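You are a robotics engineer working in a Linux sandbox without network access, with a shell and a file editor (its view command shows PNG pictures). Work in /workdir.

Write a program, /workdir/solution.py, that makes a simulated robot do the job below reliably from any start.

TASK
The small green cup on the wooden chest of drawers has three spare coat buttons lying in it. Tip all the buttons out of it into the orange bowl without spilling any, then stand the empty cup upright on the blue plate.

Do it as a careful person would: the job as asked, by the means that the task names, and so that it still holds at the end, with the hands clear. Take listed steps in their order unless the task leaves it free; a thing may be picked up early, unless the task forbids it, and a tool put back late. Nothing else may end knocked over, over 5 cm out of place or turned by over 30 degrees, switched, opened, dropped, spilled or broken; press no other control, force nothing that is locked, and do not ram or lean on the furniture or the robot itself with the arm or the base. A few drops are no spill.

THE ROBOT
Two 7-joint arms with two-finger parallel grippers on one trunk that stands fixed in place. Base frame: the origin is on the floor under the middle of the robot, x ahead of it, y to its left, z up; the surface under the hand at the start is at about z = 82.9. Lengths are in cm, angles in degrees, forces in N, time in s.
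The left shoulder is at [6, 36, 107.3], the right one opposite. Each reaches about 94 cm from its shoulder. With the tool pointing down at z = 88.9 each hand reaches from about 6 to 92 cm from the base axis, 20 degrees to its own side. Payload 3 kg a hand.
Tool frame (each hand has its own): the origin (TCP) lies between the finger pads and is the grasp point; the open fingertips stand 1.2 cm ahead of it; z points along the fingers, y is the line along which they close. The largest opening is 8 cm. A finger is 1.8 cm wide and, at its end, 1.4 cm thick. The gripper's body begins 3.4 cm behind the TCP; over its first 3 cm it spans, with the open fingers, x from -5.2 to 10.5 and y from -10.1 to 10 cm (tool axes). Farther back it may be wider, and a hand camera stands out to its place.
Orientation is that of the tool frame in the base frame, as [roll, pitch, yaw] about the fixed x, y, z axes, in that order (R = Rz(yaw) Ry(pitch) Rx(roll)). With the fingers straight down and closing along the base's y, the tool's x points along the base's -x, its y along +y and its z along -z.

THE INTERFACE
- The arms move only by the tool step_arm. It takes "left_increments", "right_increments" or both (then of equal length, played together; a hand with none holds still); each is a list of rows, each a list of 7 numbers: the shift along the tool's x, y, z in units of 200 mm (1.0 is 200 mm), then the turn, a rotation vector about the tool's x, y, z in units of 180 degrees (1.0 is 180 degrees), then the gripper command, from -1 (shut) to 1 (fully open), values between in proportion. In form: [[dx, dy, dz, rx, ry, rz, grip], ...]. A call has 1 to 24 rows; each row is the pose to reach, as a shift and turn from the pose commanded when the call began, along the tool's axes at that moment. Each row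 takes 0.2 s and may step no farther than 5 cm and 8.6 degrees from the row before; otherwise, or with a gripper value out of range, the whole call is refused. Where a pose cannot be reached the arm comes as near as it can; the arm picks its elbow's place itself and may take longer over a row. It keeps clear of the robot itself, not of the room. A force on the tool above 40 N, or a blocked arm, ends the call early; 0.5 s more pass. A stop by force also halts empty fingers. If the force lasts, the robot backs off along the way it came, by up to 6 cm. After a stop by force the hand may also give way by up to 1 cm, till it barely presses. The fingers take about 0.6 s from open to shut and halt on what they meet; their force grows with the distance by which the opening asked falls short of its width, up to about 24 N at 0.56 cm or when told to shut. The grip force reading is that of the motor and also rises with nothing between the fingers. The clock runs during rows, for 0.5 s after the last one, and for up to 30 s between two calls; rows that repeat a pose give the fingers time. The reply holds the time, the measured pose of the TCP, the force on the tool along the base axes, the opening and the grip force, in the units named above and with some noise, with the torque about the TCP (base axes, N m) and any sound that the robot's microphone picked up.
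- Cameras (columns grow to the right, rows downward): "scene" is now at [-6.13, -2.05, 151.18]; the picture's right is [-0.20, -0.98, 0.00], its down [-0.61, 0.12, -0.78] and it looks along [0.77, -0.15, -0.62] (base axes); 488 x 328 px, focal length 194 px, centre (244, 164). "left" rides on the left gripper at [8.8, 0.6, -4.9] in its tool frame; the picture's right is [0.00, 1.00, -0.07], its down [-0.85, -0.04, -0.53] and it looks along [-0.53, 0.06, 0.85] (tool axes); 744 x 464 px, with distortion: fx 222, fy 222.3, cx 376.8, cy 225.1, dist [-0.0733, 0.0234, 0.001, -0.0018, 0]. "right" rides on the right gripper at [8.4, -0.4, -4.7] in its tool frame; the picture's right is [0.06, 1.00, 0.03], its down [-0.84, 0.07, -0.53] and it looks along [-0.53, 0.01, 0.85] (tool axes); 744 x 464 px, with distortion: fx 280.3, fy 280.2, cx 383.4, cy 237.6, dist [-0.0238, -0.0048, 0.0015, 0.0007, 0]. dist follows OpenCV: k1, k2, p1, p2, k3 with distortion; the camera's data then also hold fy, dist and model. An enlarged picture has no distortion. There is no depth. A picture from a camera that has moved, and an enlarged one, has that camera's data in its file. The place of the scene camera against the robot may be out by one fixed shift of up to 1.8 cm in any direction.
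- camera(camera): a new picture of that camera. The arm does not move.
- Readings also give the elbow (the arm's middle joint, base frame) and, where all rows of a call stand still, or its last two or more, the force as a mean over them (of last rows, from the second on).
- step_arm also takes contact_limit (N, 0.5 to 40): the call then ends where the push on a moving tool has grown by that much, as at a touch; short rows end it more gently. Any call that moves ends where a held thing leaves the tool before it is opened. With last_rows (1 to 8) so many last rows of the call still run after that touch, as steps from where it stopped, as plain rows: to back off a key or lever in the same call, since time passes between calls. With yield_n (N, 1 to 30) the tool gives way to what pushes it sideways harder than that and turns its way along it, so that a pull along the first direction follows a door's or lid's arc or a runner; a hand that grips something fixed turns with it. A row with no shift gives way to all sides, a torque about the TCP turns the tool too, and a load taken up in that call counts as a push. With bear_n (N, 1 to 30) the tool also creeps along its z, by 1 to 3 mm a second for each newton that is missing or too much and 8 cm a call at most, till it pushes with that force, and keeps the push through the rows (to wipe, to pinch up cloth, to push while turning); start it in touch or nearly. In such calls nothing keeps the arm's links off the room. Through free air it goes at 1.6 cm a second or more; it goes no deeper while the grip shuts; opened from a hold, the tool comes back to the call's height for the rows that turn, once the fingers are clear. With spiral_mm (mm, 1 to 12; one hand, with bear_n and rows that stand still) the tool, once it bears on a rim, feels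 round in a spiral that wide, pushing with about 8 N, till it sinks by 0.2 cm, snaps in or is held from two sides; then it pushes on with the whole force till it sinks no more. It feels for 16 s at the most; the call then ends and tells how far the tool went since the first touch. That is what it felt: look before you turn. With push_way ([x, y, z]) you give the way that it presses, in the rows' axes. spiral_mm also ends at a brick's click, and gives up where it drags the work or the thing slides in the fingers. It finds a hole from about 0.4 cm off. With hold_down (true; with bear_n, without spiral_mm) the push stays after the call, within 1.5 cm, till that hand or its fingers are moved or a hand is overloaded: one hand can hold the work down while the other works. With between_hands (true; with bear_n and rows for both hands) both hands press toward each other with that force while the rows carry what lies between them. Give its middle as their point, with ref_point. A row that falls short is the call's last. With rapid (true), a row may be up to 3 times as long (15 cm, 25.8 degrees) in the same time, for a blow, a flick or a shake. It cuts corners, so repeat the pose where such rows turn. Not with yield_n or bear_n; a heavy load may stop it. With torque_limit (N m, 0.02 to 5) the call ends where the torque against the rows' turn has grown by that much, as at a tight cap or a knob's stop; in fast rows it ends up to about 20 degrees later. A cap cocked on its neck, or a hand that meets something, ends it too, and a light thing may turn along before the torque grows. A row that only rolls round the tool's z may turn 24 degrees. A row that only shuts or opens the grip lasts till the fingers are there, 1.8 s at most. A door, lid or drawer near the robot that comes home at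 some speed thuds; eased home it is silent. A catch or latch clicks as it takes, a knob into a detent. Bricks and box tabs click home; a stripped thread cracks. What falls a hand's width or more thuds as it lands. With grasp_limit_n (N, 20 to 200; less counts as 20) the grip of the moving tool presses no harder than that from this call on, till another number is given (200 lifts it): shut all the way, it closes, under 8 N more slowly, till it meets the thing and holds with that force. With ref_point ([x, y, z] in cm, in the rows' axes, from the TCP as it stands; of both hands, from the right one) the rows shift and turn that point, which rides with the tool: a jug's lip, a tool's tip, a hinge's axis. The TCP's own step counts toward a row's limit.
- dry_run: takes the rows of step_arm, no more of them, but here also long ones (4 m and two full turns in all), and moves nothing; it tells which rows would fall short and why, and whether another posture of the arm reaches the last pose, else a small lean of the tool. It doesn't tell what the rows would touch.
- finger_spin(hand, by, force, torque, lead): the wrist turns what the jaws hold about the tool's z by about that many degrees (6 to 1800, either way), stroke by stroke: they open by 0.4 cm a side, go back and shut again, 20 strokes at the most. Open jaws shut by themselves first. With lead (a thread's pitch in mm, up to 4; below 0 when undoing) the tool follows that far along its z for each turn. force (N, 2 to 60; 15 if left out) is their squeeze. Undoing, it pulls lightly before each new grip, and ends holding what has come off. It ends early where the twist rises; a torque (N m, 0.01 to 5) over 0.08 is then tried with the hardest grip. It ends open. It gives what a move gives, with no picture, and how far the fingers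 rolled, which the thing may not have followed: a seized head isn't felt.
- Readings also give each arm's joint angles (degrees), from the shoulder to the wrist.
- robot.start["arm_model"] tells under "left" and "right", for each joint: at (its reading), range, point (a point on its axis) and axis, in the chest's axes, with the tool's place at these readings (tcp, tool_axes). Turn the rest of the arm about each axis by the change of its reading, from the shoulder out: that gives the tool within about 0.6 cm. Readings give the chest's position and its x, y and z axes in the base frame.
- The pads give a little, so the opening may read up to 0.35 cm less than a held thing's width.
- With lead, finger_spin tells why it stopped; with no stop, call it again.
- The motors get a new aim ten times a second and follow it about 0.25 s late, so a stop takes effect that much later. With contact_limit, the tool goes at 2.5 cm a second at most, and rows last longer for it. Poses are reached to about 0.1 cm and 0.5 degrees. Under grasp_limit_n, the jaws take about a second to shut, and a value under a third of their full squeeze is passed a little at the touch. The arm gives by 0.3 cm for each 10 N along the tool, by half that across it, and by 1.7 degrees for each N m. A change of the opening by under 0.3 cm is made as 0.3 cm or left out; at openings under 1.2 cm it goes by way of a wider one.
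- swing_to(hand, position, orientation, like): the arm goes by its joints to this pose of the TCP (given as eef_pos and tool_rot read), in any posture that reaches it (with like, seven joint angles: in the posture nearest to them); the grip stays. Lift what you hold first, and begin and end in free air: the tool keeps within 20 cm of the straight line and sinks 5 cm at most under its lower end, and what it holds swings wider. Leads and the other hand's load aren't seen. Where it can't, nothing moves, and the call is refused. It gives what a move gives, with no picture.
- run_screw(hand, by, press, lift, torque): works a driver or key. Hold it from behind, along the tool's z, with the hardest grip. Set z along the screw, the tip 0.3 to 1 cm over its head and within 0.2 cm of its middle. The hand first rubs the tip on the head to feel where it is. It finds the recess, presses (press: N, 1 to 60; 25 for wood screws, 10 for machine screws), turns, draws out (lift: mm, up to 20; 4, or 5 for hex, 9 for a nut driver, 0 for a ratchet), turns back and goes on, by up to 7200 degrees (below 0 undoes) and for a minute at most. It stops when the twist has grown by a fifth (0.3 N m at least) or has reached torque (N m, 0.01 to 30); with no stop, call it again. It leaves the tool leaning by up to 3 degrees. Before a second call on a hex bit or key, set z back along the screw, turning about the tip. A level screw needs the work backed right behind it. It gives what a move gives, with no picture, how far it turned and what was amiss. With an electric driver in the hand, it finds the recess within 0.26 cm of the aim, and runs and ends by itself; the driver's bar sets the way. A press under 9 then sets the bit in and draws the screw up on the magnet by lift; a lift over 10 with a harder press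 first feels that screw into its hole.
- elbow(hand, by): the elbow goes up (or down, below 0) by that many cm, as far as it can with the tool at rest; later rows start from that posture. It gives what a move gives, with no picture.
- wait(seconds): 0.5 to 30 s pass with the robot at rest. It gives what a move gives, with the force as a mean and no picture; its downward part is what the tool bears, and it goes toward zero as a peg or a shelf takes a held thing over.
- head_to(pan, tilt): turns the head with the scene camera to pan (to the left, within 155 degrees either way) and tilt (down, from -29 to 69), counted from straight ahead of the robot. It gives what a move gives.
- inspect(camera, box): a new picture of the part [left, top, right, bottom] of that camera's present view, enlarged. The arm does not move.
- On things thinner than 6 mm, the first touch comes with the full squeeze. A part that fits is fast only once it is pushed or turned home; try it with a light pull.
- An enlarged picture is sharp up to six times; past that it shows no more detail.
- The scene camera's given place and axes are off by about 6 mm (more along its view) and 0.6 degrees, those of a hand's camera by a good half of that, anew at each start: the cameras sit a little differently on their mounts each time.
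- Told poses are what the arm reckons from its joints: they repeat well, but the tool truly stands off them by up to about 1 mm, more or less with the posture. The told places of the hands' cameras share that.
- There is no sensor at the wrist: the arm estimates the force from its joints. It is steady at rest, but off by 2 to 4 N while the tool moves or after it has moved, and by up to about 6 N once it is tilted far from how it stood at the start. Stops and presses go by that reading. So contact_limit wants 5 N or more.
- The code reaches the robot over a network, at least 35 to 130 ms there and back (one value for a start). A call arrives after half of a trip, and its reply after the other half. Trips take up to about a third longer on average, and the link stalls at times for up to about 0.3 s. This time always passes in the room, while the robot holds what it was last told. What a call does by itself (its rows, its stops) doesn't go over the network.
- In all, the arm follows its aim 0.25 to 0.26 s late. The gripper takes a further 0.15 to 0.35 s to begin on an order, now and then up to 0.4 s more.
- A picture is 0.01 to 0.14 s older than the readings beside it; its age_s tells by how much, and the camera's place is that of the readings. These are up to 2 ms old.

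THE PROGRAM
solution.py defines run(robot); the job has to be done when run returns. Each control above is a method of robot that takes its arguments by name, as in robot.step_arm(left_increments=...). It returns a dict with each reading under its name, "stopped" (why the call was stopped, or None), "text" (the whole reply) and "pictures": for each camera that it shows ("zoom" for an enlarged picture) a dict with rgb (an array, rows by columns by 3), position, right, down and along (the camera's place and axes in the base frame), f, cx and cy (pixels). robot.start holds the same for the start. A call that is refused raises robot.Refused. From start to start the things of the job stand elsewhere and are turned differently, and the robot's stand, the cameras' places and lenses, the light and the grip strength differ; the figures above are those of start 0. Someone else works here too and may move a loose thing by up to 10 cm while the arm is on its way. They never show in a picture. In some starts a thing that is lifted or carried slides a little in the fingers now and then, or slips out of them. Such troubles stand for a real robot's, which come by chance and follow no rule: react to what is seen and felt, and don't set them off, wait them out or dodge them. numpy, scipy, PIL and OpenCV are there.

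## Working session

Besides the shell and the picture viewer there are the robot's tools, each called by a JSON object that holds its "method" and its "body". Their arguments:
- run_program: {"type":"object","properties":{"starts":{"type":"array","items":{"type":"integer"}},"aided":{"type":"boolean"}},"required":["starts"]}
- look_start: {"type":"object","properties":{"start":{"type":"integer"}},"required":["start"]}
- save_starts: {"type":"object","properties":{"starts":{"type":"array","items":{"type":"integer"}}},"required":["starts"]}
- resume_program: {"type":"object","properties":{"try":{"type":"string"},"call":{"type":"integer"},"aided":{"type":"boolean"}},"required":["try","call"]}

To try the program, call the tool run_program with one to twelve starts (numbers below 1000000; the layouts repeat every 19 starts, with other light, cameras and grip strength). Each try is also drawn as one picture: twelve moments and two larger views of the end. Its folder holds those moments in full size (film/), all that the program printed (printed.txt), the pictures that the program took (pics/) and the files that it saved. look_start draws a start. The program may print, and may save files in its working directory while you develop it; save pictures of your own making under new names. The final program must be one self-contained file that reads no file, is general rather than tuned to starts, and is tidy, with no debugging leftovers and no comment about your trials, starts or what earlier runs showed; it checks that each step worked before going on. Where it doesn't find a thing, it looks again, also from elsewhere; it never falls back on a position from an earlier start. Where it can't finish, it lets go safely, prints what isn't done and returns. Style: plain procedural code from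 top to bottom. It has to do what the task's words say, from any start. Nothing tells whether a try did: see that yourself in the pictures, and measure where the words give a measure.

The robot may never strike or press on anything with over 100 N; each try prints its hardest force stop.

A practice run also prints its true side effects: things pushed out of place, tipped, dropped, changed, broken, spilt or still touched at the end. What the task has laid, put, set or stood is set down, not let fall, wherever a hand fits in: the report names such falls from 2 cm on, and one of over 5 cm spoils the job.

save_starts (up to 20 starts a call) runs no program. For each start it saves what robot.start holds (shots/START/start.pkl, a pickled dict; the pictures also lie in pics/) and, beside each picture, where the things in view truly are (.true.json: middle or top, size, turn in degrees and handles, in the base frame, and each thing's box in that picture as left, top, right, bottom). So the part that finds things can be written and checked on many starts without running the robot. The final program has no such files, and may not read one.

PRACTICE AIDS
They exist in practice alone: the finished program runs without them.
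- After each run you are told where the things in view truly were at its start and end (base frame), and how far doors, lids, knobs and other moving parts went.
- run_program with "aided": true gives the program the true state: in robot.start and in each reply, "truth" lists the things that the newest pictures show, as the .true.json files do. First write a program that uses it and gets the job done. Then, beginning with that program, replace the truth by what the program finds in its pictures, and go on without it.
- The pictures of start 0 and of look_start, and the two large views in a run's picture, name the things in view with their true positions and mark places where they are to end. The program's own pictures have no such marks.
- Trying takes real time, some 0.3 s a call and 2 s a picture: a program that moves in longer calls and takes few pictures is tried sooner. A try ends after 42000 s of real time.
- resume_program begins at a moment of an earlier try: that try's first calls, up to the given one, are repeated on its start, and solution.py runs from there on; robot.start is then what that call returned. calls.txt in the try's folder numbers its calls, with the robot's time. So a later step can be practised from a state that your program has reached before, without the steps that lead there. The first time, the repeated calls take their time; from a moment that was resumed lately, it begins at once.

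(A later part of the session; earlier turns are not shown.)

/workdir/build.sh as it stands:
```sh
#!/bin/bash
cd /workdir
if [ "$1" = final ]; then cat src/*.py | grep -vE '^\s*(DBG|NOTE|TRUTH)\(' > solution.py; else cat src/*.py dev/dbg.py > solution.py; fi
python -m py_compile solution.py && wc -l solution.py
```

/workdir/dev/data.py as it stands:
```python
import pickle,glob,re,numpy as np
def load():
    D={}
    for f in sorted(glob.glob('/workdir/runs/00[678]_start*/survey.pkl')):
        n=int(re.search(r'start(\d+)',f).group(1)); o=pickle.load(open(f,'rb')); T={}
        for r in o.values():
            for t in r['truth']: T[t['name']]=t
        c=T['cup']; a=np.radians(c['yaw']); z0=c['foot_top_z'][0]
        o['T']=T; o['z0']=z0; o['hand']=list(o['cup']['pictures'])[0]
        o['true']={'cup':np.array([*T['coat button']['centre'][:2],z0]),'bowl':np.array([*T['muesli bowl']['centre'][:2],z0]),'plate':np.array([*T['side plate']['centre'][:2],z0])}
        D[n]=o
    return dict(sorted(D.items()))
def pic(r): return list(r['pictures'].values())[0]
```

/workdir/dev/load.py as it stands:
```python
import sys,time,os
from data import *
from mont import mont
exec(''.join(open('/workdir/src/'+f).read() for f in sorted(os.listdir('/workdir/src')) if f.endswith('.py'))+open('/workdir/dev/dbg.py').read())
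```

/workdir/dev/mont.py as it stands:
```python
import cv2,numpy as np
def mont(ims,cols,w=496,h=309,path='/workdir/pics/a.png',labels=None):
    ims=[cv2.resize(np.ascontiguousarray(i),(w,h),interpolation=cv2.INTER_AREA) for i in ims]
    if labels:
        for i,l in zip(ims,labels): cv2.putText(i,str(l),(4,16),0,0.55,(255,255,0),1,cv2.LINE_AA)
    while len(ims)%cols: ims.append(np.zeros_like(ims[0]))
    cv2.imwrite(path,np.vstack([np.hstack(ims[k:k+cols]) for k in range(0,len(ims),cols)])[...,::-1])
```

```bash
cd /workdir && cut -c1-170 runs/009_start1/log.txt | grep -v ' pic '; wc -l src/*
```

```text
  cup sightings [(0.91, 0.21), (0.87, 1.13)]
      t 4.3 l [ 46.02  40.03 124.07] w 8.0 0.1 F [ 1.5  0.2 -0.2] q [  6 -32 -14 127   6  79 -67] dq 18.0 
      t 9.8 r [ 82.05 -22.62 116.47] w 8.0 0.1 F [-1.5  0.3 -1. ] q [   6   28   10   75  -32   58 -122] dq 10.0 
      t 13.2 r [ 60.04  -0.03 116.54] w 8.0 0.1 F [-0.7  0.1  0.5] q [  19    6   21  105  -34   55 -109] dq 21.0 
      t 18.2 r [ 46.03 -39.94 124.06] w 8.0 0.0 F [ 1.5 -0.9  1.2] q [ -6 -34  -4 130  10  75 -53] dq 5.0 
      t 21.7 l [ 60.9   13.47 117.26] w 8.0 0.1 F [-0.1 -1.4  0.5] q [ 23   5   9 101 -34  78 -80] dq 9.0 
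  cup sightings [(0.87, 0.52)]
  err survey cup [-0.05  0.22  0.85] -1.0 0.99 bowl [-0.28  0.18] plate [-0.08  0.17]
plan right yaw 22.5 lean 45 direct True cost 11.12
      t 34.1 l [ 46.01  40.02 124.26] w 8.0 0.2 F [ 1.5 -0.3  0.2] q [  5 -32 -13 126   7  79 -68] dq 18.0 
      t 37.6 r [ 69.09 -15.14 112.32] w 8.0 0.0 F [-0.4 -1.2  0.8] q [  1  11  24 103 -37  55  37] dq 24.0 
      t 41.0 r [63.26 17.38 95.29] w 8.0 0.2 F [ 0.5 -0.1  3.2] q [ 32  41  20  87 -75  44  98] dq 20.0 
  cup sightings [(0.93, 0.56)]
  err hover cup [0.01 0.13 0.45] 1.0 1.01 bowl [-0.28  0.18] plate [-0.08  0.17]
      t 42.9 r [63.51 17.11 93.24] w 8.0 0.1 F [2.4 1.2 5.3] q [ 31  42  19  87 -76  42  98] dq 19.0 
      t 45.7 r [63.45 17.23 89.22] w 8.0 0.0 F [-0.7  1.9  2. ] q [ 31  47  19  86 -81  41 102] dq 19.0 
      t 47.5 r [63.45 17.21 89.24] w 6.23 20.8 F [2.2 0.7 0. ] q [ 31  46  19  86 -81  40 102] dq 19.0 
      t 49.0 r [63.44 17.24 90.73] w 6.23 21.0 F [0.7 1.7 0.4] q [ 31  45  20  86 -79  42 100] dq 20.0 
held fit [-0.08  0.17  0.14 -0.46] 0.96
  err held [-0.01  0.1   0.61] hold [-0.16 -0.07  5.24] lean 42.91
  pour cost 9.49 4.94
      t 55.4 r [ 71.37  10.44 124.01] w 6.23 21.0 F [0.4 2.4 2.7] q [  5  30  42  77 -38  40  26] dq 42.0 
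      t 60.6 r [64.83 -1.19 97.99] w 6.23 20.9 F [0.8 0.  0.8] q [-35  47  66 116 -19  17 -44] dq 84.0 
  recheck bowl [(0.73, array([0. , 0.6])), (0.77, array([0.64, 0.  ]))]
held fit [ 0.04  0.01 -0.02 -0.38] 0.96
  err held [-0.02  0.03  0.62] hold [-0.18 -0.08  5.2 ] lean 43.22
      t 65.3 r [65.39 -4.36 98.08] w 6.23 20.8 F [ 0.4 -0.3 -1.2] q [ 17  40  32  83 -62  92 -33] dq 32.0 
  recheck bowl [(1.0, array([0. , 0.6])), (0.67, array([0.34, 0.  ]))]
held fit [-0.03  0.07  0.04 -0.54] 0.97
  err held [-0.24  0.58  0.02] hold [-0.12 -0.05  5.18] lean 42.64
False False
      t 68.7 r [65.13 -2.59 98.02] w 6.23 21.1 F [-1.3  0.9 -1.4] q [ 33  52  21  70 -76 111 -42] dq 21.0  heard: thud, thud, thud
      t 71.9 r [65.01 -1.3  98.07] w 6.23 20.5 F [-0.5  2.7 -1.5] q [ 42  62  13  63 -91 122 -55] dq 13.0 
held fit [-0.08  0.08  0.14 -0.6 ] 0.95
  err held [-0.29  0.45 -0.47] hold [-0.02 -0.01  5.17] lean 40.48
False
      t 77.3 r [65.16 -4.53 98.08] w 6.23 21.3 F [ 1.2 -1.1 -0.5] q [ -9  30  45 102 -39  54 -32] dq 45.0 
      t 79.7 r [ 59.75   6.56 107.95] w 6.23 21.0 F [ 0.8 -1.8 -1. ] q [ -1  37  55  81 -34  80 -64] dq 55.0 
  buttons 4
  stand cost 2.82 [ 86.62 -24.93  84.75]
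      t 85.1 r [ 86.66 -24.9   93.87] w 6.23 21.4 F [0.4 1.7 1.7] q [-31  60  51  79 -15  30 -50] dq 65.0 
  recheck plate [(0.5, array([-0.6,  2.1])), (0.58, array([-0.86,  0.9 ]))]
held fit [ 0.18 -0.17 -0.15 -0.27] 0.94
  err held [0.06 0.13 0.66] hold [-0.25 -0.1   5.18] lean 42.66
      t 87.0 r [ 86.4  -25.19  91.74] w 6.23 20.9 F [2.5 0.1 0.9] q [-33  63  52  81 -15  26 -53] dq 71.0 
      t 90.1 r [ 86.48 -25.12  89.84] w 6.23 20.7 F [ 1.3 -0.5  5.3] q [-32  65  51  80 -15  25 -54] dq 73.0 stopped in row 13 (right hand): the force on the tool changed
  touch stopped in row 13 (right hand): the force on the tool changed by as much as was asked; the commanded pose now lies on the row's line, as far along as the tool got
      t 91.9 r [ 86.48 -25.12  89.85] w 8.0 0.0 F [-0.1  0.5  3.4] q [-32  65  51  80 -15  25 -53] dq 72.0 
      t 94.0 r [ 86.45 -25.16  96.32] w 8.0 0.0 F [-0.8  0.7  4.2] q [-33  59  53  81 -13  30 -51] dq 66.0 
      t 98.8 r [ 45.98 -39.92 124.  ] w 8.0 0.0 F [1.7 0.3 1.8] q [-134   48  142  129  -21   79  -26] dq 142.0 
      t 103.8 l [ 46.01  24.   128.02] w 8.0 0.1 F [-1.5 -1.6 -0.1] q [ -4 -25  15 112   6  92  10] dq 20.0 
      t 106.2 r [ 46.08 -23.98 127.98] w 8.0 0.1 F [ 0.  -1.5  1.3] q [-116   30  146  112  -16   94   33] dq 146.0 
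  cup sightings [(0.78, 1.92), (0.86, 0.58)]
      t 110.8 l [ 45.84  40.   123.2 ] w 8.0 0.1 F [1.9 0.1 0.1] q [  4 -33 -12 128   8  78 -69] dq 16.0 
      t 115.9 r [ 81.99 -21.52 115.71] w 8.0 0.0 F [1.1 0.5 0.9] q [-136  -39  137   67   -1   64 -122] dq 153.0 
      t 119.3 r [ 61.73   3.36 115.66] w 8.0 0.0 F [-1.   0.3 -2. ] q [-105  -35  134   71   -8   86  -85] dq 149.0 
      t 123.1 r [ 83.01 -21.69 116.42] w 8.0 0.1 F [-0.7  0.2 -0.4] q [-137  -43  135   61    3   67 -125] dq 154.0 
  cup sightings [(0.9, 0.69)]
  err survey cup [-0.01  0.23  0.61] 2.0 0.98 bowl [-0.22  0.45] plate [0.02 0.28]
      t 127.8 r [ 46.  -40.1 123.8] w 8.0 0.1 F [0.2 0.9 2.5] q [-134   48  142  129  -21   78  -26] dq 142.0 
Done: the buttons are in the bowl and the cup stands on the plate.
  176 src/1_head.py
  326 src/2_see.py
  273 src/3_plan.py
  276 src/4_run.py
 1051 total
```

View /workdir/runs/009_start1/film.png

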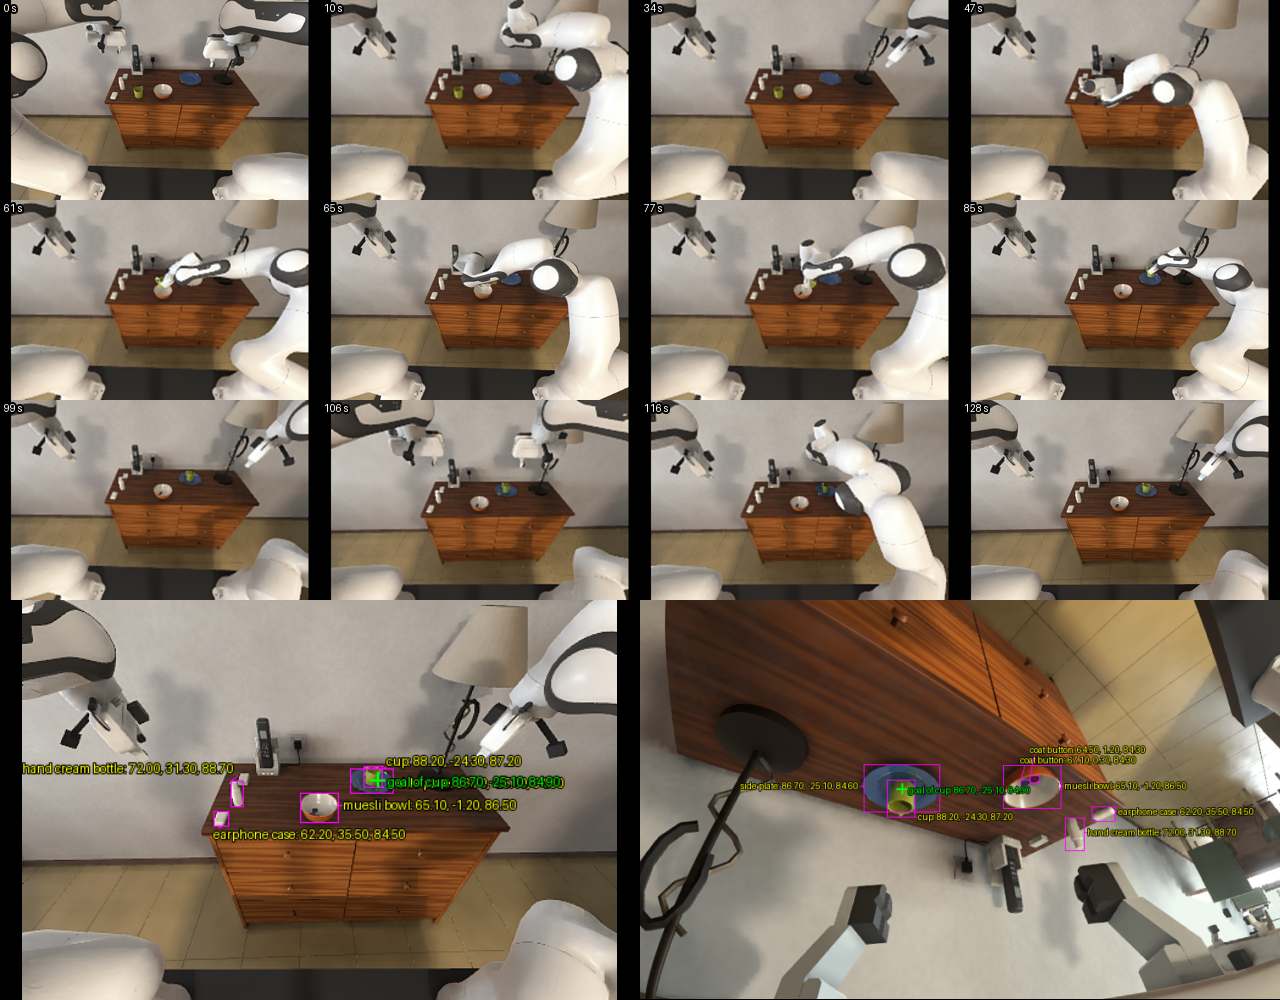

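```bash
cd /workdir && cat > dev/ed.py <<'E'
def sub(f,a,b):
    f='/workdir/src/'+{1:'1_head.py',2:'2_see.py',3:'3_plan.py',4:'4_run.py'}[f] if isinstance(f,int) else f
    s=open(f).read(); assert s.count(a)==1,(f,a,s.count(a)); open(f,'w').write(s.replace(a,b))
E
cd dev && python - <<'E'
from ed import sub
sub(3,'''        costs += (0.01 if hold is None else 0.1) * (poses[0][..., 2].max(axis=1) - max(start[0][2], goal[0][2]))
        if hold is not None:
''','''        climb = poses[0][..., 2].max(axis=1) - max(start[0][2], goal[0][2])
        costs += 0.01 * climb
        if hold is not None:
            costs += 0.2 * climb + 0.03 * climb ** 2
''')
E
cd .. && ./build.sh
```

```text
1100 solution.py
```

{"method": "run_program", "body": {"starts": [0,2,3,4,5,6,7,8,10,12,13,14], "aided": true}}

```text
start 0: the program ran to its end; ended at 274 s after 128 calls; force stops 0; side effects: hall cup tipped; hall cup was dropped, not set down; picture: runs/010_start0/film.png
truly, at the start (base frame, cm): cup middle [75.7, 4.4, 86.2], turned -82.0 degrees; muesli bowl middle [88.8, -9.0, 86.0], turned -175.0 degrees; side plate middle [65.9, -26.2, 84.0], turned -33.0 degrees; hall table lamp middle [85.2, -55.0, 115.4], turned -149.0 degrees; hand cream bottle middle [70.3, 21.8, 88.2], turned 121.0 degrees; earphone case middle [66.1, 30.7, 84.0], turned 153.0 degrees
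truly, at the end (base frame, cm): cup middle [71.5, -8.7, 85.2], turned -73.0 degrees; muesli bowl middle [88.8, -9.0, 86.0], turned -175.0 degrees; side plate middle [65.9, -26.2, 84.0], turned -33.0 degrees; hand cream bottle middle [70.3, 21.8, 88.2], turned 121.0 degrees; phone charger plug middle [104.5, 4.2, 93.4], turned -95.0 degrees; phone charger cord middle [102.3, 6.8, 85.0]; top left pine drawer middle [73.0, 10.5, 65.2], slid to 0.0 (shut 0.0, open 31.4); cordless phone middle [98.4, 18.8, 96.6], turned -95.0 degrees; phone charger middle [99.1, 18.7, 90.9], turned -95.0 degrees; earphone case middle [66.1, 30.7, 84.0], turned 153.0 degrees
truly, parts that move: top left pine drawer slides from 0 (shut) to 314 (open) mm: 0 at the start, 0 to 0 on the way, 0 at the end; top right pine drawer slides from 0 (shut) to 314 (open) mm: 0 at the start, 0 to 0 on the way, 0 at the end
Trouble: the cup is not between the fingers
Trouble: the cup is not between the fingers
Trouble: the cup is not between the fingers
Trouble: the cup is not between the fingers
Trouble: the hand touched something on its way down to the cup
Trouble: row 1 steps farther than a row can; nothing moved
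Trouble: the arm fell short of its aim
Not done

start 2: the program ran to its end; ended at 114 s after 67 calls; force stops 0; side effects: none; picture: runs/010_start2/film.png
truly, at the start (base frame, cm): cup middle [71.9, -29.1, 85.2], turned 140.0 degrees; muesli bowl middle [73.8, -53.2, 85.0], turned -46.0 degrees; side plate middle [53.0, -67.0, 83.1], turned -107.0 degrees
truly, at the end (base frame, cm): cup middle [52.5, -66.7, 85.7], turned 92.0 degrees; muesli bowl middle [73.8, -53.2, 85.0], turned -46.0 degrees; coat button middle [73.6, -55.4, 82.8], turned -125.0 degrees; coat button middle [71.9, -53.3, 82.8], turned 26.0 degrees; coat button middle [74.5, -53.0, 82.8], turned -87.0 degrees; side plate middle [53.0, -67.0, 83.1], turned -107.0 degrees
truly, parts that move: top left pine drawer slides from 0 (shut) to 314 (open) mm: 0 at the start, 0 to 0 on the way, 0 at the end; top right pine drawer slides from 0 (shut) to 314 (open) mm: 0 at the start, 0 to 0 on the way, 0 at the end
Done: the buttons are in the bowl and the cup stands on the plate.

start 3: the program ran to its end; ended at 183 s after 97 calls; force stops 0; side effects: none; picture: runs/010_start3/film.png
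truly, at the start (base frame, cm): cup middle [82.3, 13.4, 84.8], turned 86.0 degrees; muesli bowl middle [80.7, -1.6, 84.6], turned -98.0 degrees; coat button middle [82.2, 11.5, 83.4], turned 66.0 degrees; side plate middle [86.2, -23.1, 82.7], turned -15.0 degrees; hand cream bottle middle [74.6, 34.4, 86.2], turned -160.0 degrees; earphone case middle [66.0, 36.1, 82.5], turned 175.0 degrees; cordless phone middle [100.3, 24.5, 95.3], turned -89.0 degrees
truly, at the end (base frame, cm): cup middle [75.3, 16.6, 84.8], turned 44.0 degrees; muesli bowl middle [80.7, -1.6, 84.6], turned -98.0 degrees; coat button middle [74.0, 15.3, 83.4], turned 24.0 degrees; side plate middle [86.2, -23.1, 82.7], turned -15.0 degrees; hand cream bottle middle [74.6, 34.4, 86.2], turned -160.0 degrees; cordless phone middle [100.3, 24.5, 95.3], turned -89.0 degrees; earphone case middle [66.0, 36.1, 82.5], turned 175.0 degrees; phone charger plug middle [107.9, 10.6, 92.1], turned -89.0 degrees; phone charger middle [101.0, 24.5, 89.6], turned -89.0 degrees
truly, parts that move: top left pine drawer slides from 0 (shut) to 314 (open) mm: 0 at the start, 0 to 0 on the way, 0 at the end
Trouble: no clear way to take the cup and go on with it
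Trouble: no clear way to take the cup and go on with it
Trouble: no clear way to take the cup and go on with it
Trouble: no clear way to take the cup and go on with it
Trouble: no clear way to take the cup and go on with it
Trouble: no clear way to take the cup and go on with it
Not done

start 4: the program ran to its end; ended at 173 s after 93 calls; force stops 0; side effects: none; picture: runs/010_start4/film.png
truly, at the start (base frame, cm): cup middle [82.3, 12.2, 85.8], turned 69.0 degrees; muesli bowl middle [67.5, 3.4, 85.6], turned 89.0 degrees; side plate middle [78.6, -28.2, 83.6], turned -56.0 degrees; earphone case middle [70.7, 34.2, 86.2], turned 41.0 degrees; hand cream bottle middle [78.8, 30.3, 87.4], turned 148.0 degrees; cordless phone middle [100.6, 16.7, 97.5], turned -96.0 degrees
truly, at the end (base frame, cm): cup middle [79.1, -27.5, 86.3], turned 62.0 degrees; muesli bowl middle [67.5, 3.4, 85.6], turned 89.0 degrees; coat button middle [66.1, 4.4, 83.3], turned 144.0 degrees; coat button middle [69.1, 2.7, 83.8], turned 40.0 degrees; side plate middle [78.6, -28.2, 83.6], turned -56.0 degrees; earphone case middle [70.7, 34.2, 86.2], turned 41.0 degrees
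truly, parts that move: top left pine drawer slides from 0 (shut) to 314 (open) mm: 0 at the start, 0 to 0 on the way, 0 at the end; top right pine drawer slides from 0 (shut) to 314 (open) mm: 0 at the start, 0 to 0 on the way, 0 at the end
Done: the buttons are in the bowl and the cup stands on the plate.

start 5: the program ran to its end; ended at 374 s after 178 calls; force stops 0; side effects: none; picture: runs/010_start5/film.png
truly, at the start (base frame, cm): cup middle [68.3, 13.2, 85.3], turned -3.0 degrees; muesli bowl middle [54.2, -5.1, 85.1], turned 130.0 degrees; coat button middle [66.4, 13.3, 83.9], turned -23.0 degrees; side plate middle [87.2, -12.0, 83.1], turned -126.0 degrees; cordless phone middle [65.7, 25.7, 95.7], turned -46.0 degrees; hand cream bottle middle [42.9, 7.8, 86.7], turned -126.0 degrees; phone charger middle [66.3, 26.2, 90.0], turned -46.0 degrees; phone charger plug middle [80.7, 20.7, 92.5], turned -46.0 degrees; travel adapter middle [56.6, 34.2, 83.1], turned -173.0 degrees; earphone case middle [33.2, 13.6, 83.0], turned 164.0 degrees; phone charger cord middle [77.3, 20.8, 84.2]
truly, at the end (base frame, cm): cup middle [88.2, -12.6, 85.8], turned 13.0 degrees; muesli bowl middle [54.2, -5.1, 85.1], turned 130.0 degrees; coat button middle [52.0, -5.9, 83.2], turned -70.0 degrees; coat button middle [53.1, -3.8, 82.9], turned 121.0 degrees; side plate middle [87.2, -12.0, 83.1], turned -126.0 degrees; cordless phone middle [65.7, 25.7, 95.7], turned -46.0 degrees; earphone case middle [33.2, 13.6, 83.0], turned 164.0 degrees; hand cream bottle middle [42.9, 7.8, 86.7], turned -126.0 degrees; travel adapter middle [56.6, 34.2, 83.1], turned -173.0 degrees
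truly, parts that move: top left pine drawer slides from 0 (shut) to 314 (open) mm: 44.2 at the start, 42.1 to 44.2 on the way, 42.1 at the end; top right pine drawer slides from 0 (shut) to 314 (open) mm: 0 at the start, 0 to 0 on the way, 0 at the end
Trouble: the cup is no longer where it was
Trouble: the cup is no longer where it was
Trouble: the cup is no longer where it was
Trouble: stopped in row 13 (right hand): the arm was blocked; the commanded pose is now the measured one
Done: the buttons are in the bowl and the cup stands on the plate.

start 6: the program ran to its end; ended at 163 s after 81 calls; force stops 0; side effects: none; picture: runs/010_start6/film.png
truly, at the start (base frame, cm): cup middle [81.6, 7.0, 86.4], turned 22.0 degrees; muesli bowl middle [62.4, -23.1, 86.2], turned 170.0 degrees; side plate middle [86.7, -30.0, 84.2], turned -51.0 degrees; earphone case middle [67.4, 25.7, 85.2], turned -163.0 degrees
truly, at the end (base frame, cm): cup middle [88.0, -30.6, 86.9], turned 10.0 degrees; muesli bowl middle [62.4, -23.1, 86.2], turned 170.0 degrees; coat button middle [60.0, -23.1, 83.9], turned -158.0 degrees; coat button middle [63.4, -24.2, 83.9], turned -119.0 degrees; coat button middle [62.8, -21.6, 83.9], turned -16.0 degrees; side plate middle [86.7, -30.0, 84.2], turned -51.0 degrees
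truly, parts that move: top left pine drawer slides from 0 (shut) to 314 (open) mm: 0 at the start, 0 to 0 on the way, 0 at the end; top right pine drawer slides from 0 (shut) to 314 (open) mm: 0 at the start, 0 to 0 on the way, 0 at the end
Done: the buttons are in the bowl and the cup stands on the plate.

start 7: the program ran to its end; ended at 183 s after 88 calls; force stops 0; side effects: none; picture: runs/010_start7/film.png
truly, at the start (base frame, cm): cup middle [76.8, 28.2, 86.0], turned -101.0 degrees; muesli bowl middle [67.4, 3.2, 85.8], turned -168.0 degrees; coat button middle [77.1, 30.0, 84.6], turned -121.0 degrees; side plate middle [81.1, -17.7, 83.8], turned -99.0 degrees; hand cream bottle middle [74.1, 39.9, 87.6], turned -169.0 degrees
truly, at the end (base frame, cm): cup middle [80.3, -16.8, 86.5], turned 140.0 degrees; muesli bowl middle [67.4, 3.2, 85.8], turned -168.0 degrees; coat button middle [69.4, 2.7, 83.6], turned -40.0 degrees; coat button middle [65.9, 1.8, 83.6], turned 171.0 degrees; coat button middle [65.3, 4.3, 83.6], turned -166.0 degrees; side plate middle [81.1, -17.7, 83.8], turned -99.0 degrees; earphone case middle [65.8, 43.5, 83.7], turned -159.0 degrees
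truly, parts that move: top left pine drawer slides from 0 (shut) to 314 (open) mm: 0 at the start, 0 to 0 on the way, 0 at the end; top right pine drawer slides from 0 (shut) to 314 (open) mm: 0 at the start, 0 to 0 on the way, 0 at the end
Done: the buttons are in the bowl and the cup stands on the plate.

start 8: the program ran to its end; ended at 172 s after 88 calls; force stops 0; side effects: none; picture: runs/010_start8/film.png
truly, at the start (base frame, cm): cup middle [79.0, 19.9, 84.8], turned -173.0 degrees; muesli bowl middle [64.2, 8.2, 84.6], turned -159.0 degrees; side plate middle [85.3, -19.3, 82.7], turned -92.0 degrees; hand cream bottle middle [69.9, 27.3, 86.6], turned -160.0 degrees; earphone case middle [63.3, 41.6, 82.5], turned 1.0 degrees; cordless phone middle [93.7, 27.1, 95.0], turned -88.0 degrees; travel adapter middle [87.9, 38.3, 82.7], turned -159.0 degrees
truly, at the end (base frame, cm): cup middle [85.7, -19.3, 85.3], turned 63.0 degrees; muesli bowl middle [64.2, 8.2, 84.6], turned -159.0 degrees; coat button middle [66.7, 7.5, 82.4], turned 116.0 degrees; coat button middle [64.1, 7.4, 82.4], turned 97.0 degrees; coat button middle [62.8, 9.5, 82.4], turned 85.0 degrees; side plate middle [85.3, -19.3, 82.7], turned -92.0 degrees; earphone case middle [63.3, 41.6, 82.5], turned 1.0 degrees; hand cream bottle middle [69.9, 27.3, 86.6], turned -160.0 degrees
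truly, parts that move: top left pine drawer slides from 0 (shut) to 314 (open) mm: 0 at the start, 0 to 0 on the way, 0 at the end; top right pine drawer slides from 0 (shut) to 314 (open) mm: 0 at the start, 0 to 0 on the way, 0 at the end
Done: the buttons are in the bowl and the cup stands on the plate.

start 10: the program ran to its end; ended at 285 s after 137 calls; force stops 0; side effects: none; picture: runs/010_start10/film.png
truly, at the start (base frame, cm): cup middle [73.0, 17.3, 86.4], turned -128.0 degrees; muesli bowl middle [61.5, 0.3, 86.2], turned -128.0 degrees; side plate middle [78.0, -23.9, 84.3], turned 96.0 degrees; hand cream bottle middle [67.0, 25.2, 88.2], turned -174.0 degrees; earphone case middle [65.7, 35.9, 86.6], turned 127.0 degrees
truly, at the end (base frame, cm): cup middle [73.0, 17.3, 86.4], turned -128.0 degrees; muesli bowl middle [61.5, 0.3, 86.2], turned -128.0 degrees; coat button middle [74.1, 18.7, 85.0], turned -148.0 degrees; side plate middle [78.0, -23.9, 84.3], turned 96.0 degrees; hand cream bottle middle [67.0, 25.2, 88.2], turned -174.0 degrees; cordless phone middle [93.9, 21.9, 97.9], turned -92.0 degrees; earphone case middle [65.7, 35.9, 86.6], turned 127.0 degrees; travel adapter middle [85.1, 34.3, 86.4], turned 109.0 degrees; phone charger middle [94.7, 21.9, 91.2], turned -92.0 degrees; phone charger cord middle [98.4, 10.1, 85.3]; phone charger plug middle [100.7, 7.7, 93.7], turned -92.0 degrees; top left pine drawer middle [69.0, 12.3, 65.5], slid to 0.0 (shut 0.0, open 31.4)
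truly, parts that move: top left pine drawer slides from 0 (shut) to 314 (open) mm: 0 at the start, 0 to 0 on the way, 0 at the end
Trouble: the cup is no longer where it was
Trouble: the cup is no longer where it was
Trouble: the cup is no longer where it was
Trouble: the cup is no longer where it was
Trouble: the cup is no longer where it was
Trouble: the cup is no longer where it was
Trouble: the cup is no longer where it was
Not done

start 12: the program ran to its end; ended at 448 s after 235 calls; force stops 0; side effects: hall cup is still touched; picture: runs/010_start12/film.png
truly, at the start (base frame, cm): cup middle [75.9, 4.2, 85.3], turned 106.0 degrees; muesli bowl middle [91.6, -17.2, 85.1], turned 174.0 degrees; coat button middle [76.5, 2.4, 83.9], turned 86.0 degrees; side plate middle [61.8, -24.7, 83.1], turned 81.0 degrees; hand cream bottle middle [75.6, 18.8, 87.2], turned 120.0 degrees; hall table lamp middle [74.4, -64.4, 114.6], turned -164.0 degrees; earphone case middle [68.1, 29.1, 83.0], turned 110.0 degrees
truly, at the end (base frame, cm): cup middle [78.6, -25.2, 93.9], turned -27.0 degrees; muesli bowl middle [91.6, -17.2, 85.1], turned 174.0 degrees; coat button middle [78.2, -24.4, 92.5], turned -37.0 degrees; coat button middle [78.2, -24.2, 92.0], turned -47.0 degrees; side plate middle [61.8, -24.7, 83.1], turned 81.0 degrees; phone charger plug middle [101.9, -1.9, 92.5], turned -95.0 degrees; phone charger cord middle [99.8, 0.7, 84.1]; cordless phone middle [95.9, 12.7, 96.6], turned -95.0 degrees; hall table lamp middle [74.4, -64.4, 114.6], turned -164.0 degrees; top right pine drawer middle [65.4, -49.2, 64.3], slid to 0.0 (shut 0.0, open 31.4); top left pine drawer middle [70.5, 4.5, 64.3], slid to 0.0 (shut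 0.0, open 31.4); phone charger middle [96.7, 12.6, 90.0], turned -95.0 degrees; hand cream bottle middle [75.6, 18.8, 87.2], turned 120.0 degrees
truly, parts that move: top left pine drawer slides from 0 (shut) to 314 (open) mm: 0 at the start, 0 to 0 on the way, 0 at the end; top right pine drawer slides from 0 (shut) to 314 (open) mm: 0 at the start, 0 to 0 on the way, 0 at the end
Trouble: the bowl is not in view
Trouble: the bowl is not in view
Trouble: the bowl is not in view
Trouble: there is no spot from which to go on with the cup
Not done

start 13: the program ran to its end; ended at 175 s after 93 calls; force stops 0; side effects: none; picture: runs/010_start13/film.png
truly, at the start (base frame, cm): cup middle [81.0, 31.7, 85.5], turned -34.0 degrees; muesli bowl middle [70.7, 3.3, 85.3], turned 138.0 degrees; coat button middle [79.4, 32.8, 84.1], turned -54.0 degrees; side plate middle [84.2, -18.2, 83.4], turned -154.0 degrees; hand cream bottle middle [62.6, 31.9, 87.0], turned 132.0 degrees; cordless phone middle [93.4, 27.8, 96.9], turned -88.0 degrees; earphone case middle [60.9, 39.5, 83.2], turned 160.0 degrees
truly, at the end (base frame, cm): cup middle [85.5, -17.8, 86.0], turned -30.0 degrees; muesli bowl middle [70.7, 3.3, 85.3], turned 138.0 degrees; coat button middle [72.1, 5.3, 83.1], turned 178.0 degrees; coat button middle [72.8, 2.8, 83.1], turned 177.0 degrees; coat button middle [69.6, 1.1, 83.1], turned -68.0 degrees; side plate middle [84.2, -18.2, 83.4], turned -154.0 degrees; hand cream bottle middle [62.6, 31.9, 87.0], turned 132.0 degrees; earphone case middle [60.9, 39.5, 83.2], turned 160.0 degrees
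truly, parts that move: top left pine drawer slides from 0 (shut) to 314 (open) mm: 0 at the start, 0 to 0 on the way, 0 at the end; top right pine drawer slides from 0 (shut) to 314 (open) mm: 0 at the start, 0 to 0 on the way, 0 at the end
Done: the buttons are in the bowl and the cup stands on the plate.

start 14: the program ran to its end; ended at 110 s after 61 calls; force stops 0; side effects: none; picture: runs/010_start14/film.png
truly, at the start (base frame, cm): cup middle [68.4, 16.4, 85.0], turned 80.0 degrees; muesli bowl middle [87.6, -5.5, 84.8], turned -130.0 degrees; coat button middle [68.0, 14.6, 83.6], turned 60.0 degrees; side plate middle [70.1, -22.6, 82.8], turned -162.0 degrees
truly, at the end (base frame, cm): cup middle [69.4, -21.9, 85.5], turned 137.0 degrees; muesli bowl middle [87.6, -5.5, 84.8], turned -130.0 degrees; coat button middle [87.9, -5.2, 82.6], turned -167.0 degrees; coat button middle [85.9, -3.9, 82.6], turned 110.0 degrees; coat button middle [86.3, -7.1, 82.6], turned 50.0 degrees; side plate middle [70.1, -22.6, 82.8], turned -162.0 degrees
truly, parts that move: top left pine drawer slides from 0 (shut) to 314 (open) mm: 39.1 at the start, 39.1 to 39.1 on the way, 39.1 at the end; top right pine drawer slides from 0 (shut) to 314 (open) mm: 0 at the start, 0 to 0 on the way, 0 at the end
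Done: the buttons are in the bowl and the cup stands on the plate.
```

```bash
cd /workdir; cut -c1-200 runs/010_start0/log.txt | grep -v ' pic ' | sed -n '7,36p'
```

```text
      t 30.4 l [ 72.08   3.26 115.43] w 8.0 0.1 F [0.8 0.5 2.6] q [ 35  30  -2  68 -31  76 -95] dq 2.0 
  cup sightings [(0.85, 0.58)]
  err survey cup [ 0.12  0.02 -0.4 ] 0.0 1.01 bowl [-0.7   0.49] plate [-0.27 -0.47]
plan right yaw 172.5 lean 45 direct True cost 9.71
      t 41.7 l [ 46.16  40.12 122.52] w 8.0 0.1 F [0.5 0.7 1. ] q [ 16 -34 -22 129   1  77 -65] dq 29.0 
      t 47.0 r [75.38  6.13 93.52] w 8.0 0.1 F [ 0.9  1.6 -1.3] q [ 12  52  20  71  36  47 -91] dq 20.0 
  cup sightings [(0.79, 1.06)]
  err hover cup [-0.13  0.04  0.45] 2.0 1.0 bowl [-0.7   0.49] plate [-0.27 -0.47]
      t 49.0 r [75.37  6.02 92.8 ] w 8.0 0.0 F [0.8 2.1 0. ] q [ 12  53  20  70  36  48 -92] dq 20.0 
      t 51.8 r [75.32  6.03 88.77] w 8.0 0.1 F [ 1.8  2.  -0.3] q [ 12  57  21  69  36  46 -95] dq 21.0 
      t 53.7 r [75.29  6.06 88.81] w 6.32 24.4 F [ 3.5  2.  -1.5] q [ 11  57  21  69  36  45 -95] dq 21.0 
      t 55.3 r [75.35  6.03 90.25] w 6.32 23.5 F [ 0.3  2.3 -2.4] q [ 12  56  21  69  36  46 -94] dq 21.0 
held fit [ 0.88 -0.72  0.17 -0.52] 0.88
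  err held [0.02 1.28 0.57] hold [ 1.47 -0.19  5.31] lean 42.48
  pour cost 5.07 4.82
      t 57.6 r [76.15  4.92 97.32] w 0.0 17.8 F [-1.6  1.3 -1. ] q [ 11  49  20  70  35  49 -89] dq 20.0 stopped in row 6 (right hand): the held thing left the tool; the commanded pose is now the meas
Trouble: the cup is not between the fingers
      t 59.8 r [76.17  4.91 97.35] w 7.95 0.0 F [-0.3  3.3  0.3] q [ 11  49  20  70  35  49 -89] dq 20.0 
      t 62.1 r [ 76.15   4.89 105.36] w 7.95 0.0 F [ 0.5  1.4 -1.7] q [ 10  45  20  67  33  55 -83] dq 20.0 
      t 67.0 r [ 46.03 -40.07 123.27] w 7.95 0.1 F [ 0.8  1.3 -0.9] q [-15 -35   3 132  13  74 -51] dq 4.0 
  cup sightings [(0.93, 0.49), (0.87, 1.06)]
      t 72.9 r [ 63.5  -22.76 116.45] w 7.95 0.1 F [ 1.4 -0.9 -1.4] q [  0   2  22 107 -34  71 -87] dq 22.0 
      t 76.2 r [ 84.16  -9.67 116.61] w 7.95 0.1 F [ 0.6  1.  -1.4] q [   2   39   29   62  -36   55 -145] dq 29.0 
      t 82.2 r [ 45.98 -39.94 122.91] w 7.95 0.0 F [ 1.1  0.9 -0.1] q [-25 -36  10 132  19  75 -56] dq 14.0 
      t 86.3 l [ 71.63   3.57 116.08] w 8.0 0.0 F [ 0.2 -0.4  2.1] q [ 36  29  -2  70 -31  76 -95] dq 2.0 
  cup sightings [(0.87, 0.2)]
  err survey cup [ 0.09 -0.23 -0.06] 0.0 1.02 bowl [-0.56  0.56] plate [0.05 0.66]
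plan right yaw 172.5 lean 45 direct True cost 9.35
      t 95.7 l [ 46.02  39.98 122.83] w 8.0 0.0 F [ 0.7 -0.8  0.6] q [ 16 -34 -21 128   2  78 -64] dq 28.0 
      t 101.2 r [75.37  6.07 93.79] w 7.95 0.0 F [1.8 2.7 0.2] q [  6  52  30  75  27  39 -84] dq 30.0 
```

View /workdir/runs/010_start0/film.png

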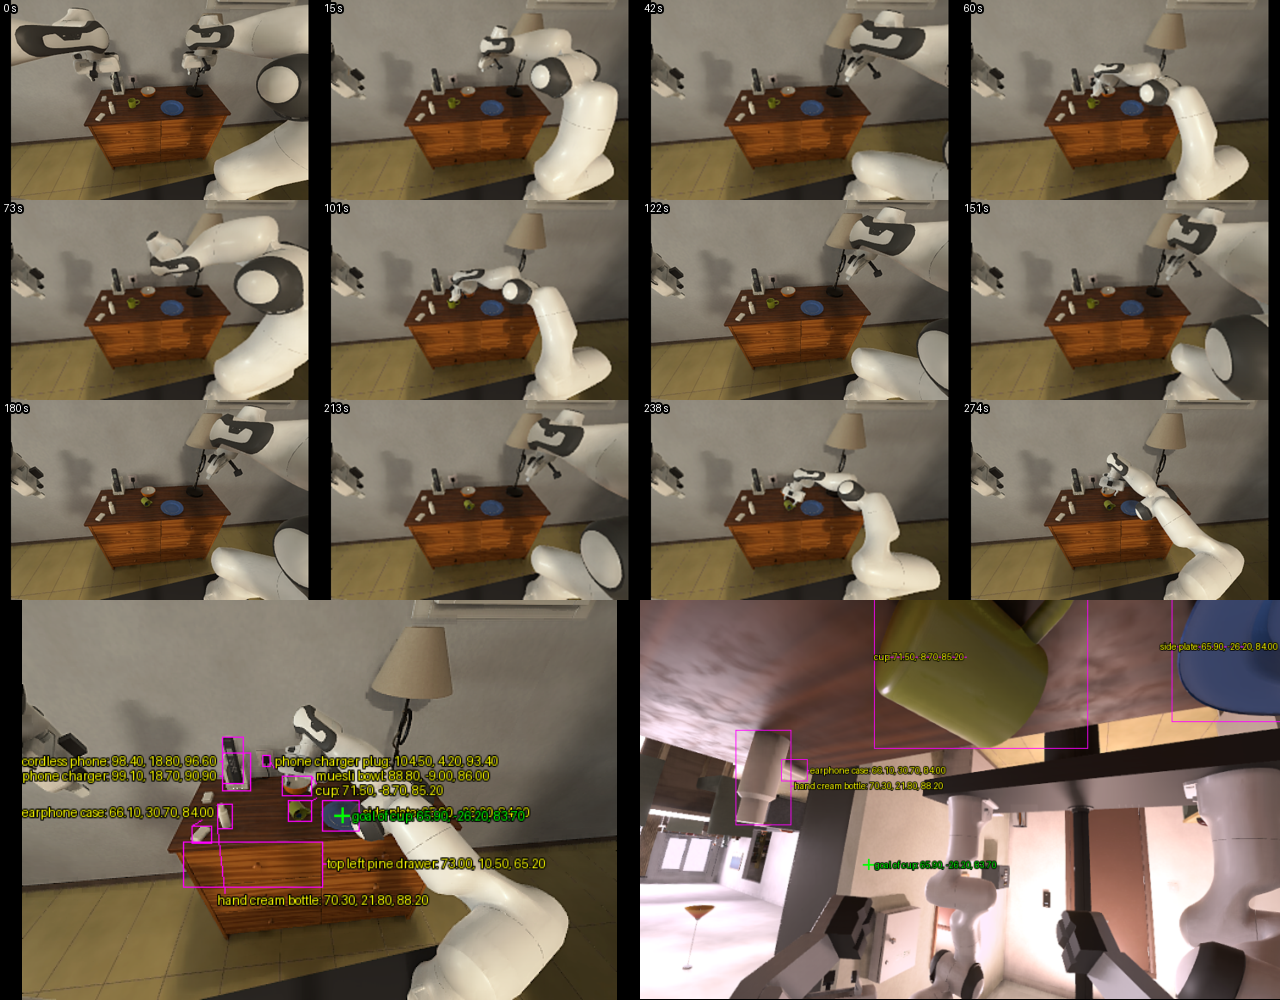

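```bash
cd /workdir && grep -E 'plan|held|Trouble|hover|pic.*(cup_slid|pick_up)|w 6|w 0|w 5' runs/010_start0/log.txt | cut -c1-150 | sed -n '10,48p'; cat >> dev/load.py <<'E'

def run_pics(name):
    d=pickle.load(open(f'/workdir/runs/{name}/pics.pkl','rb'))
    for e in d['pics']: e['pic']['rgb']=cv2.imdecode(e['pic']['rgb'],1); e['pic']['camera']=e['camera']
    return d
E
cat > dev/show.py <<'E'
from load import *
ims=[];L=[];C={}
for a in sys.argv[2:]:
    r,ks=a.split(':'); d=run_pics(r)
    for k in ks.split(','): ims.append(d['pics'][int(k)]['pic']['rgb']); L.append(r+' '+k)
c=int(sys.argv[1]); w=min(744,1488//c); mont(ims,c,w,w*464//744,labels=L)
E
grep -E 'plan' runs/010_start*/log.txt | cut -c1-100 | sed 's/runs.010_//;s/.log.txt//' | awk '{print $1,$2,$4,$6,$8,$10}' | tr '\n' ';'
```

```text
Trouble: the cup is not between the fingers
plan right yaw 172.5 lean 45 direct True cost 9.35
      pic 18 camera right ['pick_up', 'handle_cup']
  err hover cup [-0.06 -0.17  0.29] 2.0 1.01 bowl [-0.56  0.56] plate [0.05 0.66]
      t 108.0 r [75.35  6.25 88.8 ] w 6.29 23.9 F [-0.2  3.4  0.5] q [  6  58  30  73  27  38 -89] dq 31.0 
      t 109.7 r [75.32  6.24 90.21] w 6.29 24.4 F [ 0.8  2.7 -2.8] q [  5  57  31  73  27  39 -88] dq 31.0 
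      pic 19 camera right ['cup_slid', 'pick_up']
held fit [ 1.13 -0.82  0.08 -0.  ] 0.88
  err held [0.16 1.39 0.53] hold [ 1.72 -0.23  5.33] lean 43.83
      t 112.1 r [76.13  5.44 97.11] w 0.0 18.8 F [ 0.   2.9 -0.6] q [  5  51  30  73  26  43 -82] dq 30.0 stopped in row 5 (right hand): the held thin
Trouble: the cup is not between the fingers
plan right yaw 187.5 lean 45 direct True cost 9.72
      pic 28 camera right ['pick_up', 'handle_cup']
  err hover cup [-0.23 -0.25  0.56] 5.0 1.0 bowl [-0.49  0.33] plate [0.33 0.67]
      t 163.6 r [75.2   6.75 88.96] w 6.35 24.3 F [ 2.5  2.5 -0.8] q [  4  66  38  60  13  53 -90] dq 38.0 
      t 165.9 r [75.18  6.77 90.33] w 6.18 24.1 F [ 1.   0.2 -3.6] q [  3  65  38  60  13  54 -90] dq 38.0 
      pic 29 camera right ['cup_slid', 'pick_up']
held fit [ 0.61 -2.4   0.05 -0.76] 0.96
  err held [-0.49  1.    0.7 ] hold [2.47 0.32 6.69] lean 44.25
      t 170.2 r [83.8  -6.38 97.49] w 0.0 0.2 F [-0.2  2.1 -0.9] q [ -2  49  29  78  21  26 -63] dq 32.0 stopped in row 14 (right hand): the held thin
Trouble: the cup is not between the fingers
plan right yaw 337.5 lean -20 direct False cost 12.1
      pic 38 camera right ['pick_up', 'handle_cup']
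  err hover cup [ 0.06 -1.26  2.23] -151.0 1.03 bowl [-0.46  0.51] plate [0.02 0.79]
      t 204.1 r [75.65 -6.02 87.5 ] w 5.05 24.4 F [ 0.7  0.8 -1.6] q [ 10  55  27  69 -46  66 -72] dq 27.0 
Trouble: the cup is not between the fingers
plan right yaw 52.5 lean 45 direct True cost 10.77
      pic 47 camera right ['pick_up', 'handle_cup']
  err hover cup [-0.2  -1.18  2.3 ] 152.0 1.04 bowl [-0.67  0.34] plate [0.32 0.78]
Trouble: the hand touched something on its way down to the cup
plan right yaw 217.5 lean 45 direct True cost 9.7
      pic 56 camera right ['pick_up', 'handle_cup']
  err hover cup [-0.21 -1.04  2.18] 155.0 1.05 bowl [-0.5   0.32] plate [0.11 0.79]
Trouble: row 1 steps farther than a row can; nothing moved
Trouble: the arm fell short of its aim
start0:plan right 172.5 45 True 9.71;start0:plan right 172.5 45 True 9.35;start0:plan right 187.5 45 True 9.72;start0:plan right 337.5 -20 False 12.1;start0:plan right 52.5 45 True 10.77;start0:plan right 217.5 45 True 9.7;start10:plan right 210.0 45 True 9.54;start10:plan right 210.0 45 True 9.16;start10:plan right 210.0 45 True 9.25;start10:plan right 210.0 45 True 9.0;start10:plan right 210.0 45 True 8.91;start10:plan right 210.0 45 True 8.86;start10:plan right 210.0 45 True 9.08;start12:plan right 337.5 45 True 13.29;start12:plan right 157.5 -35 False 14.1;start12:plan left 330.0 20 False 17.32;start12:plan left 195.0 -20 False 14.9;start12:plan right 352.5 45 True 13.33;start12:plan right 0.0 45 True 12.31;start12:plan right 0.0 45 True 11.67;start13:plan left 330.0 45 True 11.13;start13:plan right 150.0 -50 True 0.93;start14:plan right 7.5 45 True 7.14;start2:plan right 337.5 45 True 8.21;start3:plan left 195.0 20 False 14.08;start4:plan left 142.5 -20 False 16.05;start4:plan right 7.5 45 True 11.01;start5:plan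 right 127.5 45 True 12.75;start5:plan right 127.5 45 True 12.46;start5:plan right 127.5 45 True 11.62;start5:plan left 225.0 -35 False 12.19;start5:plan right 45.0 45 True 11.11;start5:plan right 52.5 45 True 10.55;start6:plan left 210.0 -20 False 11.68;start6:plan right 45.0 45 True 8.55;start7:plan left 187.5 0 False 12.86;start7:plan right 315.0 45 True 8.14;start8:plan left 187.5 0 False 13.38;start8:plan right 15.0 45 True 8.87;
```

```bash
cd /workdir/dev && grep -E 'pic.*pick_up|sightings' ../runs/010_start{10,5}/log.txt | cut -c1-150 | awk 'NR<=5 || (NR>28 && NR<34)'; python show.py 3 010_start0:8,9,19,28,29 010_start10:8 010_start5:8 010_start14:8,9
```

```text
../runs/010_start10/log.txt:  cup sightings [(0.86, 0.44), (0.93, 1.38)]
../runs/010_start10/log.txt:  cup sightings [(0.87, 0.38)]
../runs/010_start10/log.txt:      pic 8 camera right ['pick_up', 'handle_cup']
../runs/010_start10/log.txt:  cup sightings [(0.75, 3.42)]
../runs/010_start10/log.txt:  cup sightings [(0.67, 0.98), (0.86, 0.84)]
../runs/010_start5/log.txt:  cup sightings [(0.94, 0.13), (0.84, 0.73)]
../runs/010_start5/log.txt:  cup sightings [(0.88, 0.5)]
../runs/010_start5/log.txt:      pic 8 camera right ['pick_up', 'handle_cup']
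../runs/010_start5/log.txt:  cup sightings [(0.68, 3.98)]
../runs/010_start5/log.txt:  cup sightings [(0.94, 0.23), (0.83, 0.21)]
```

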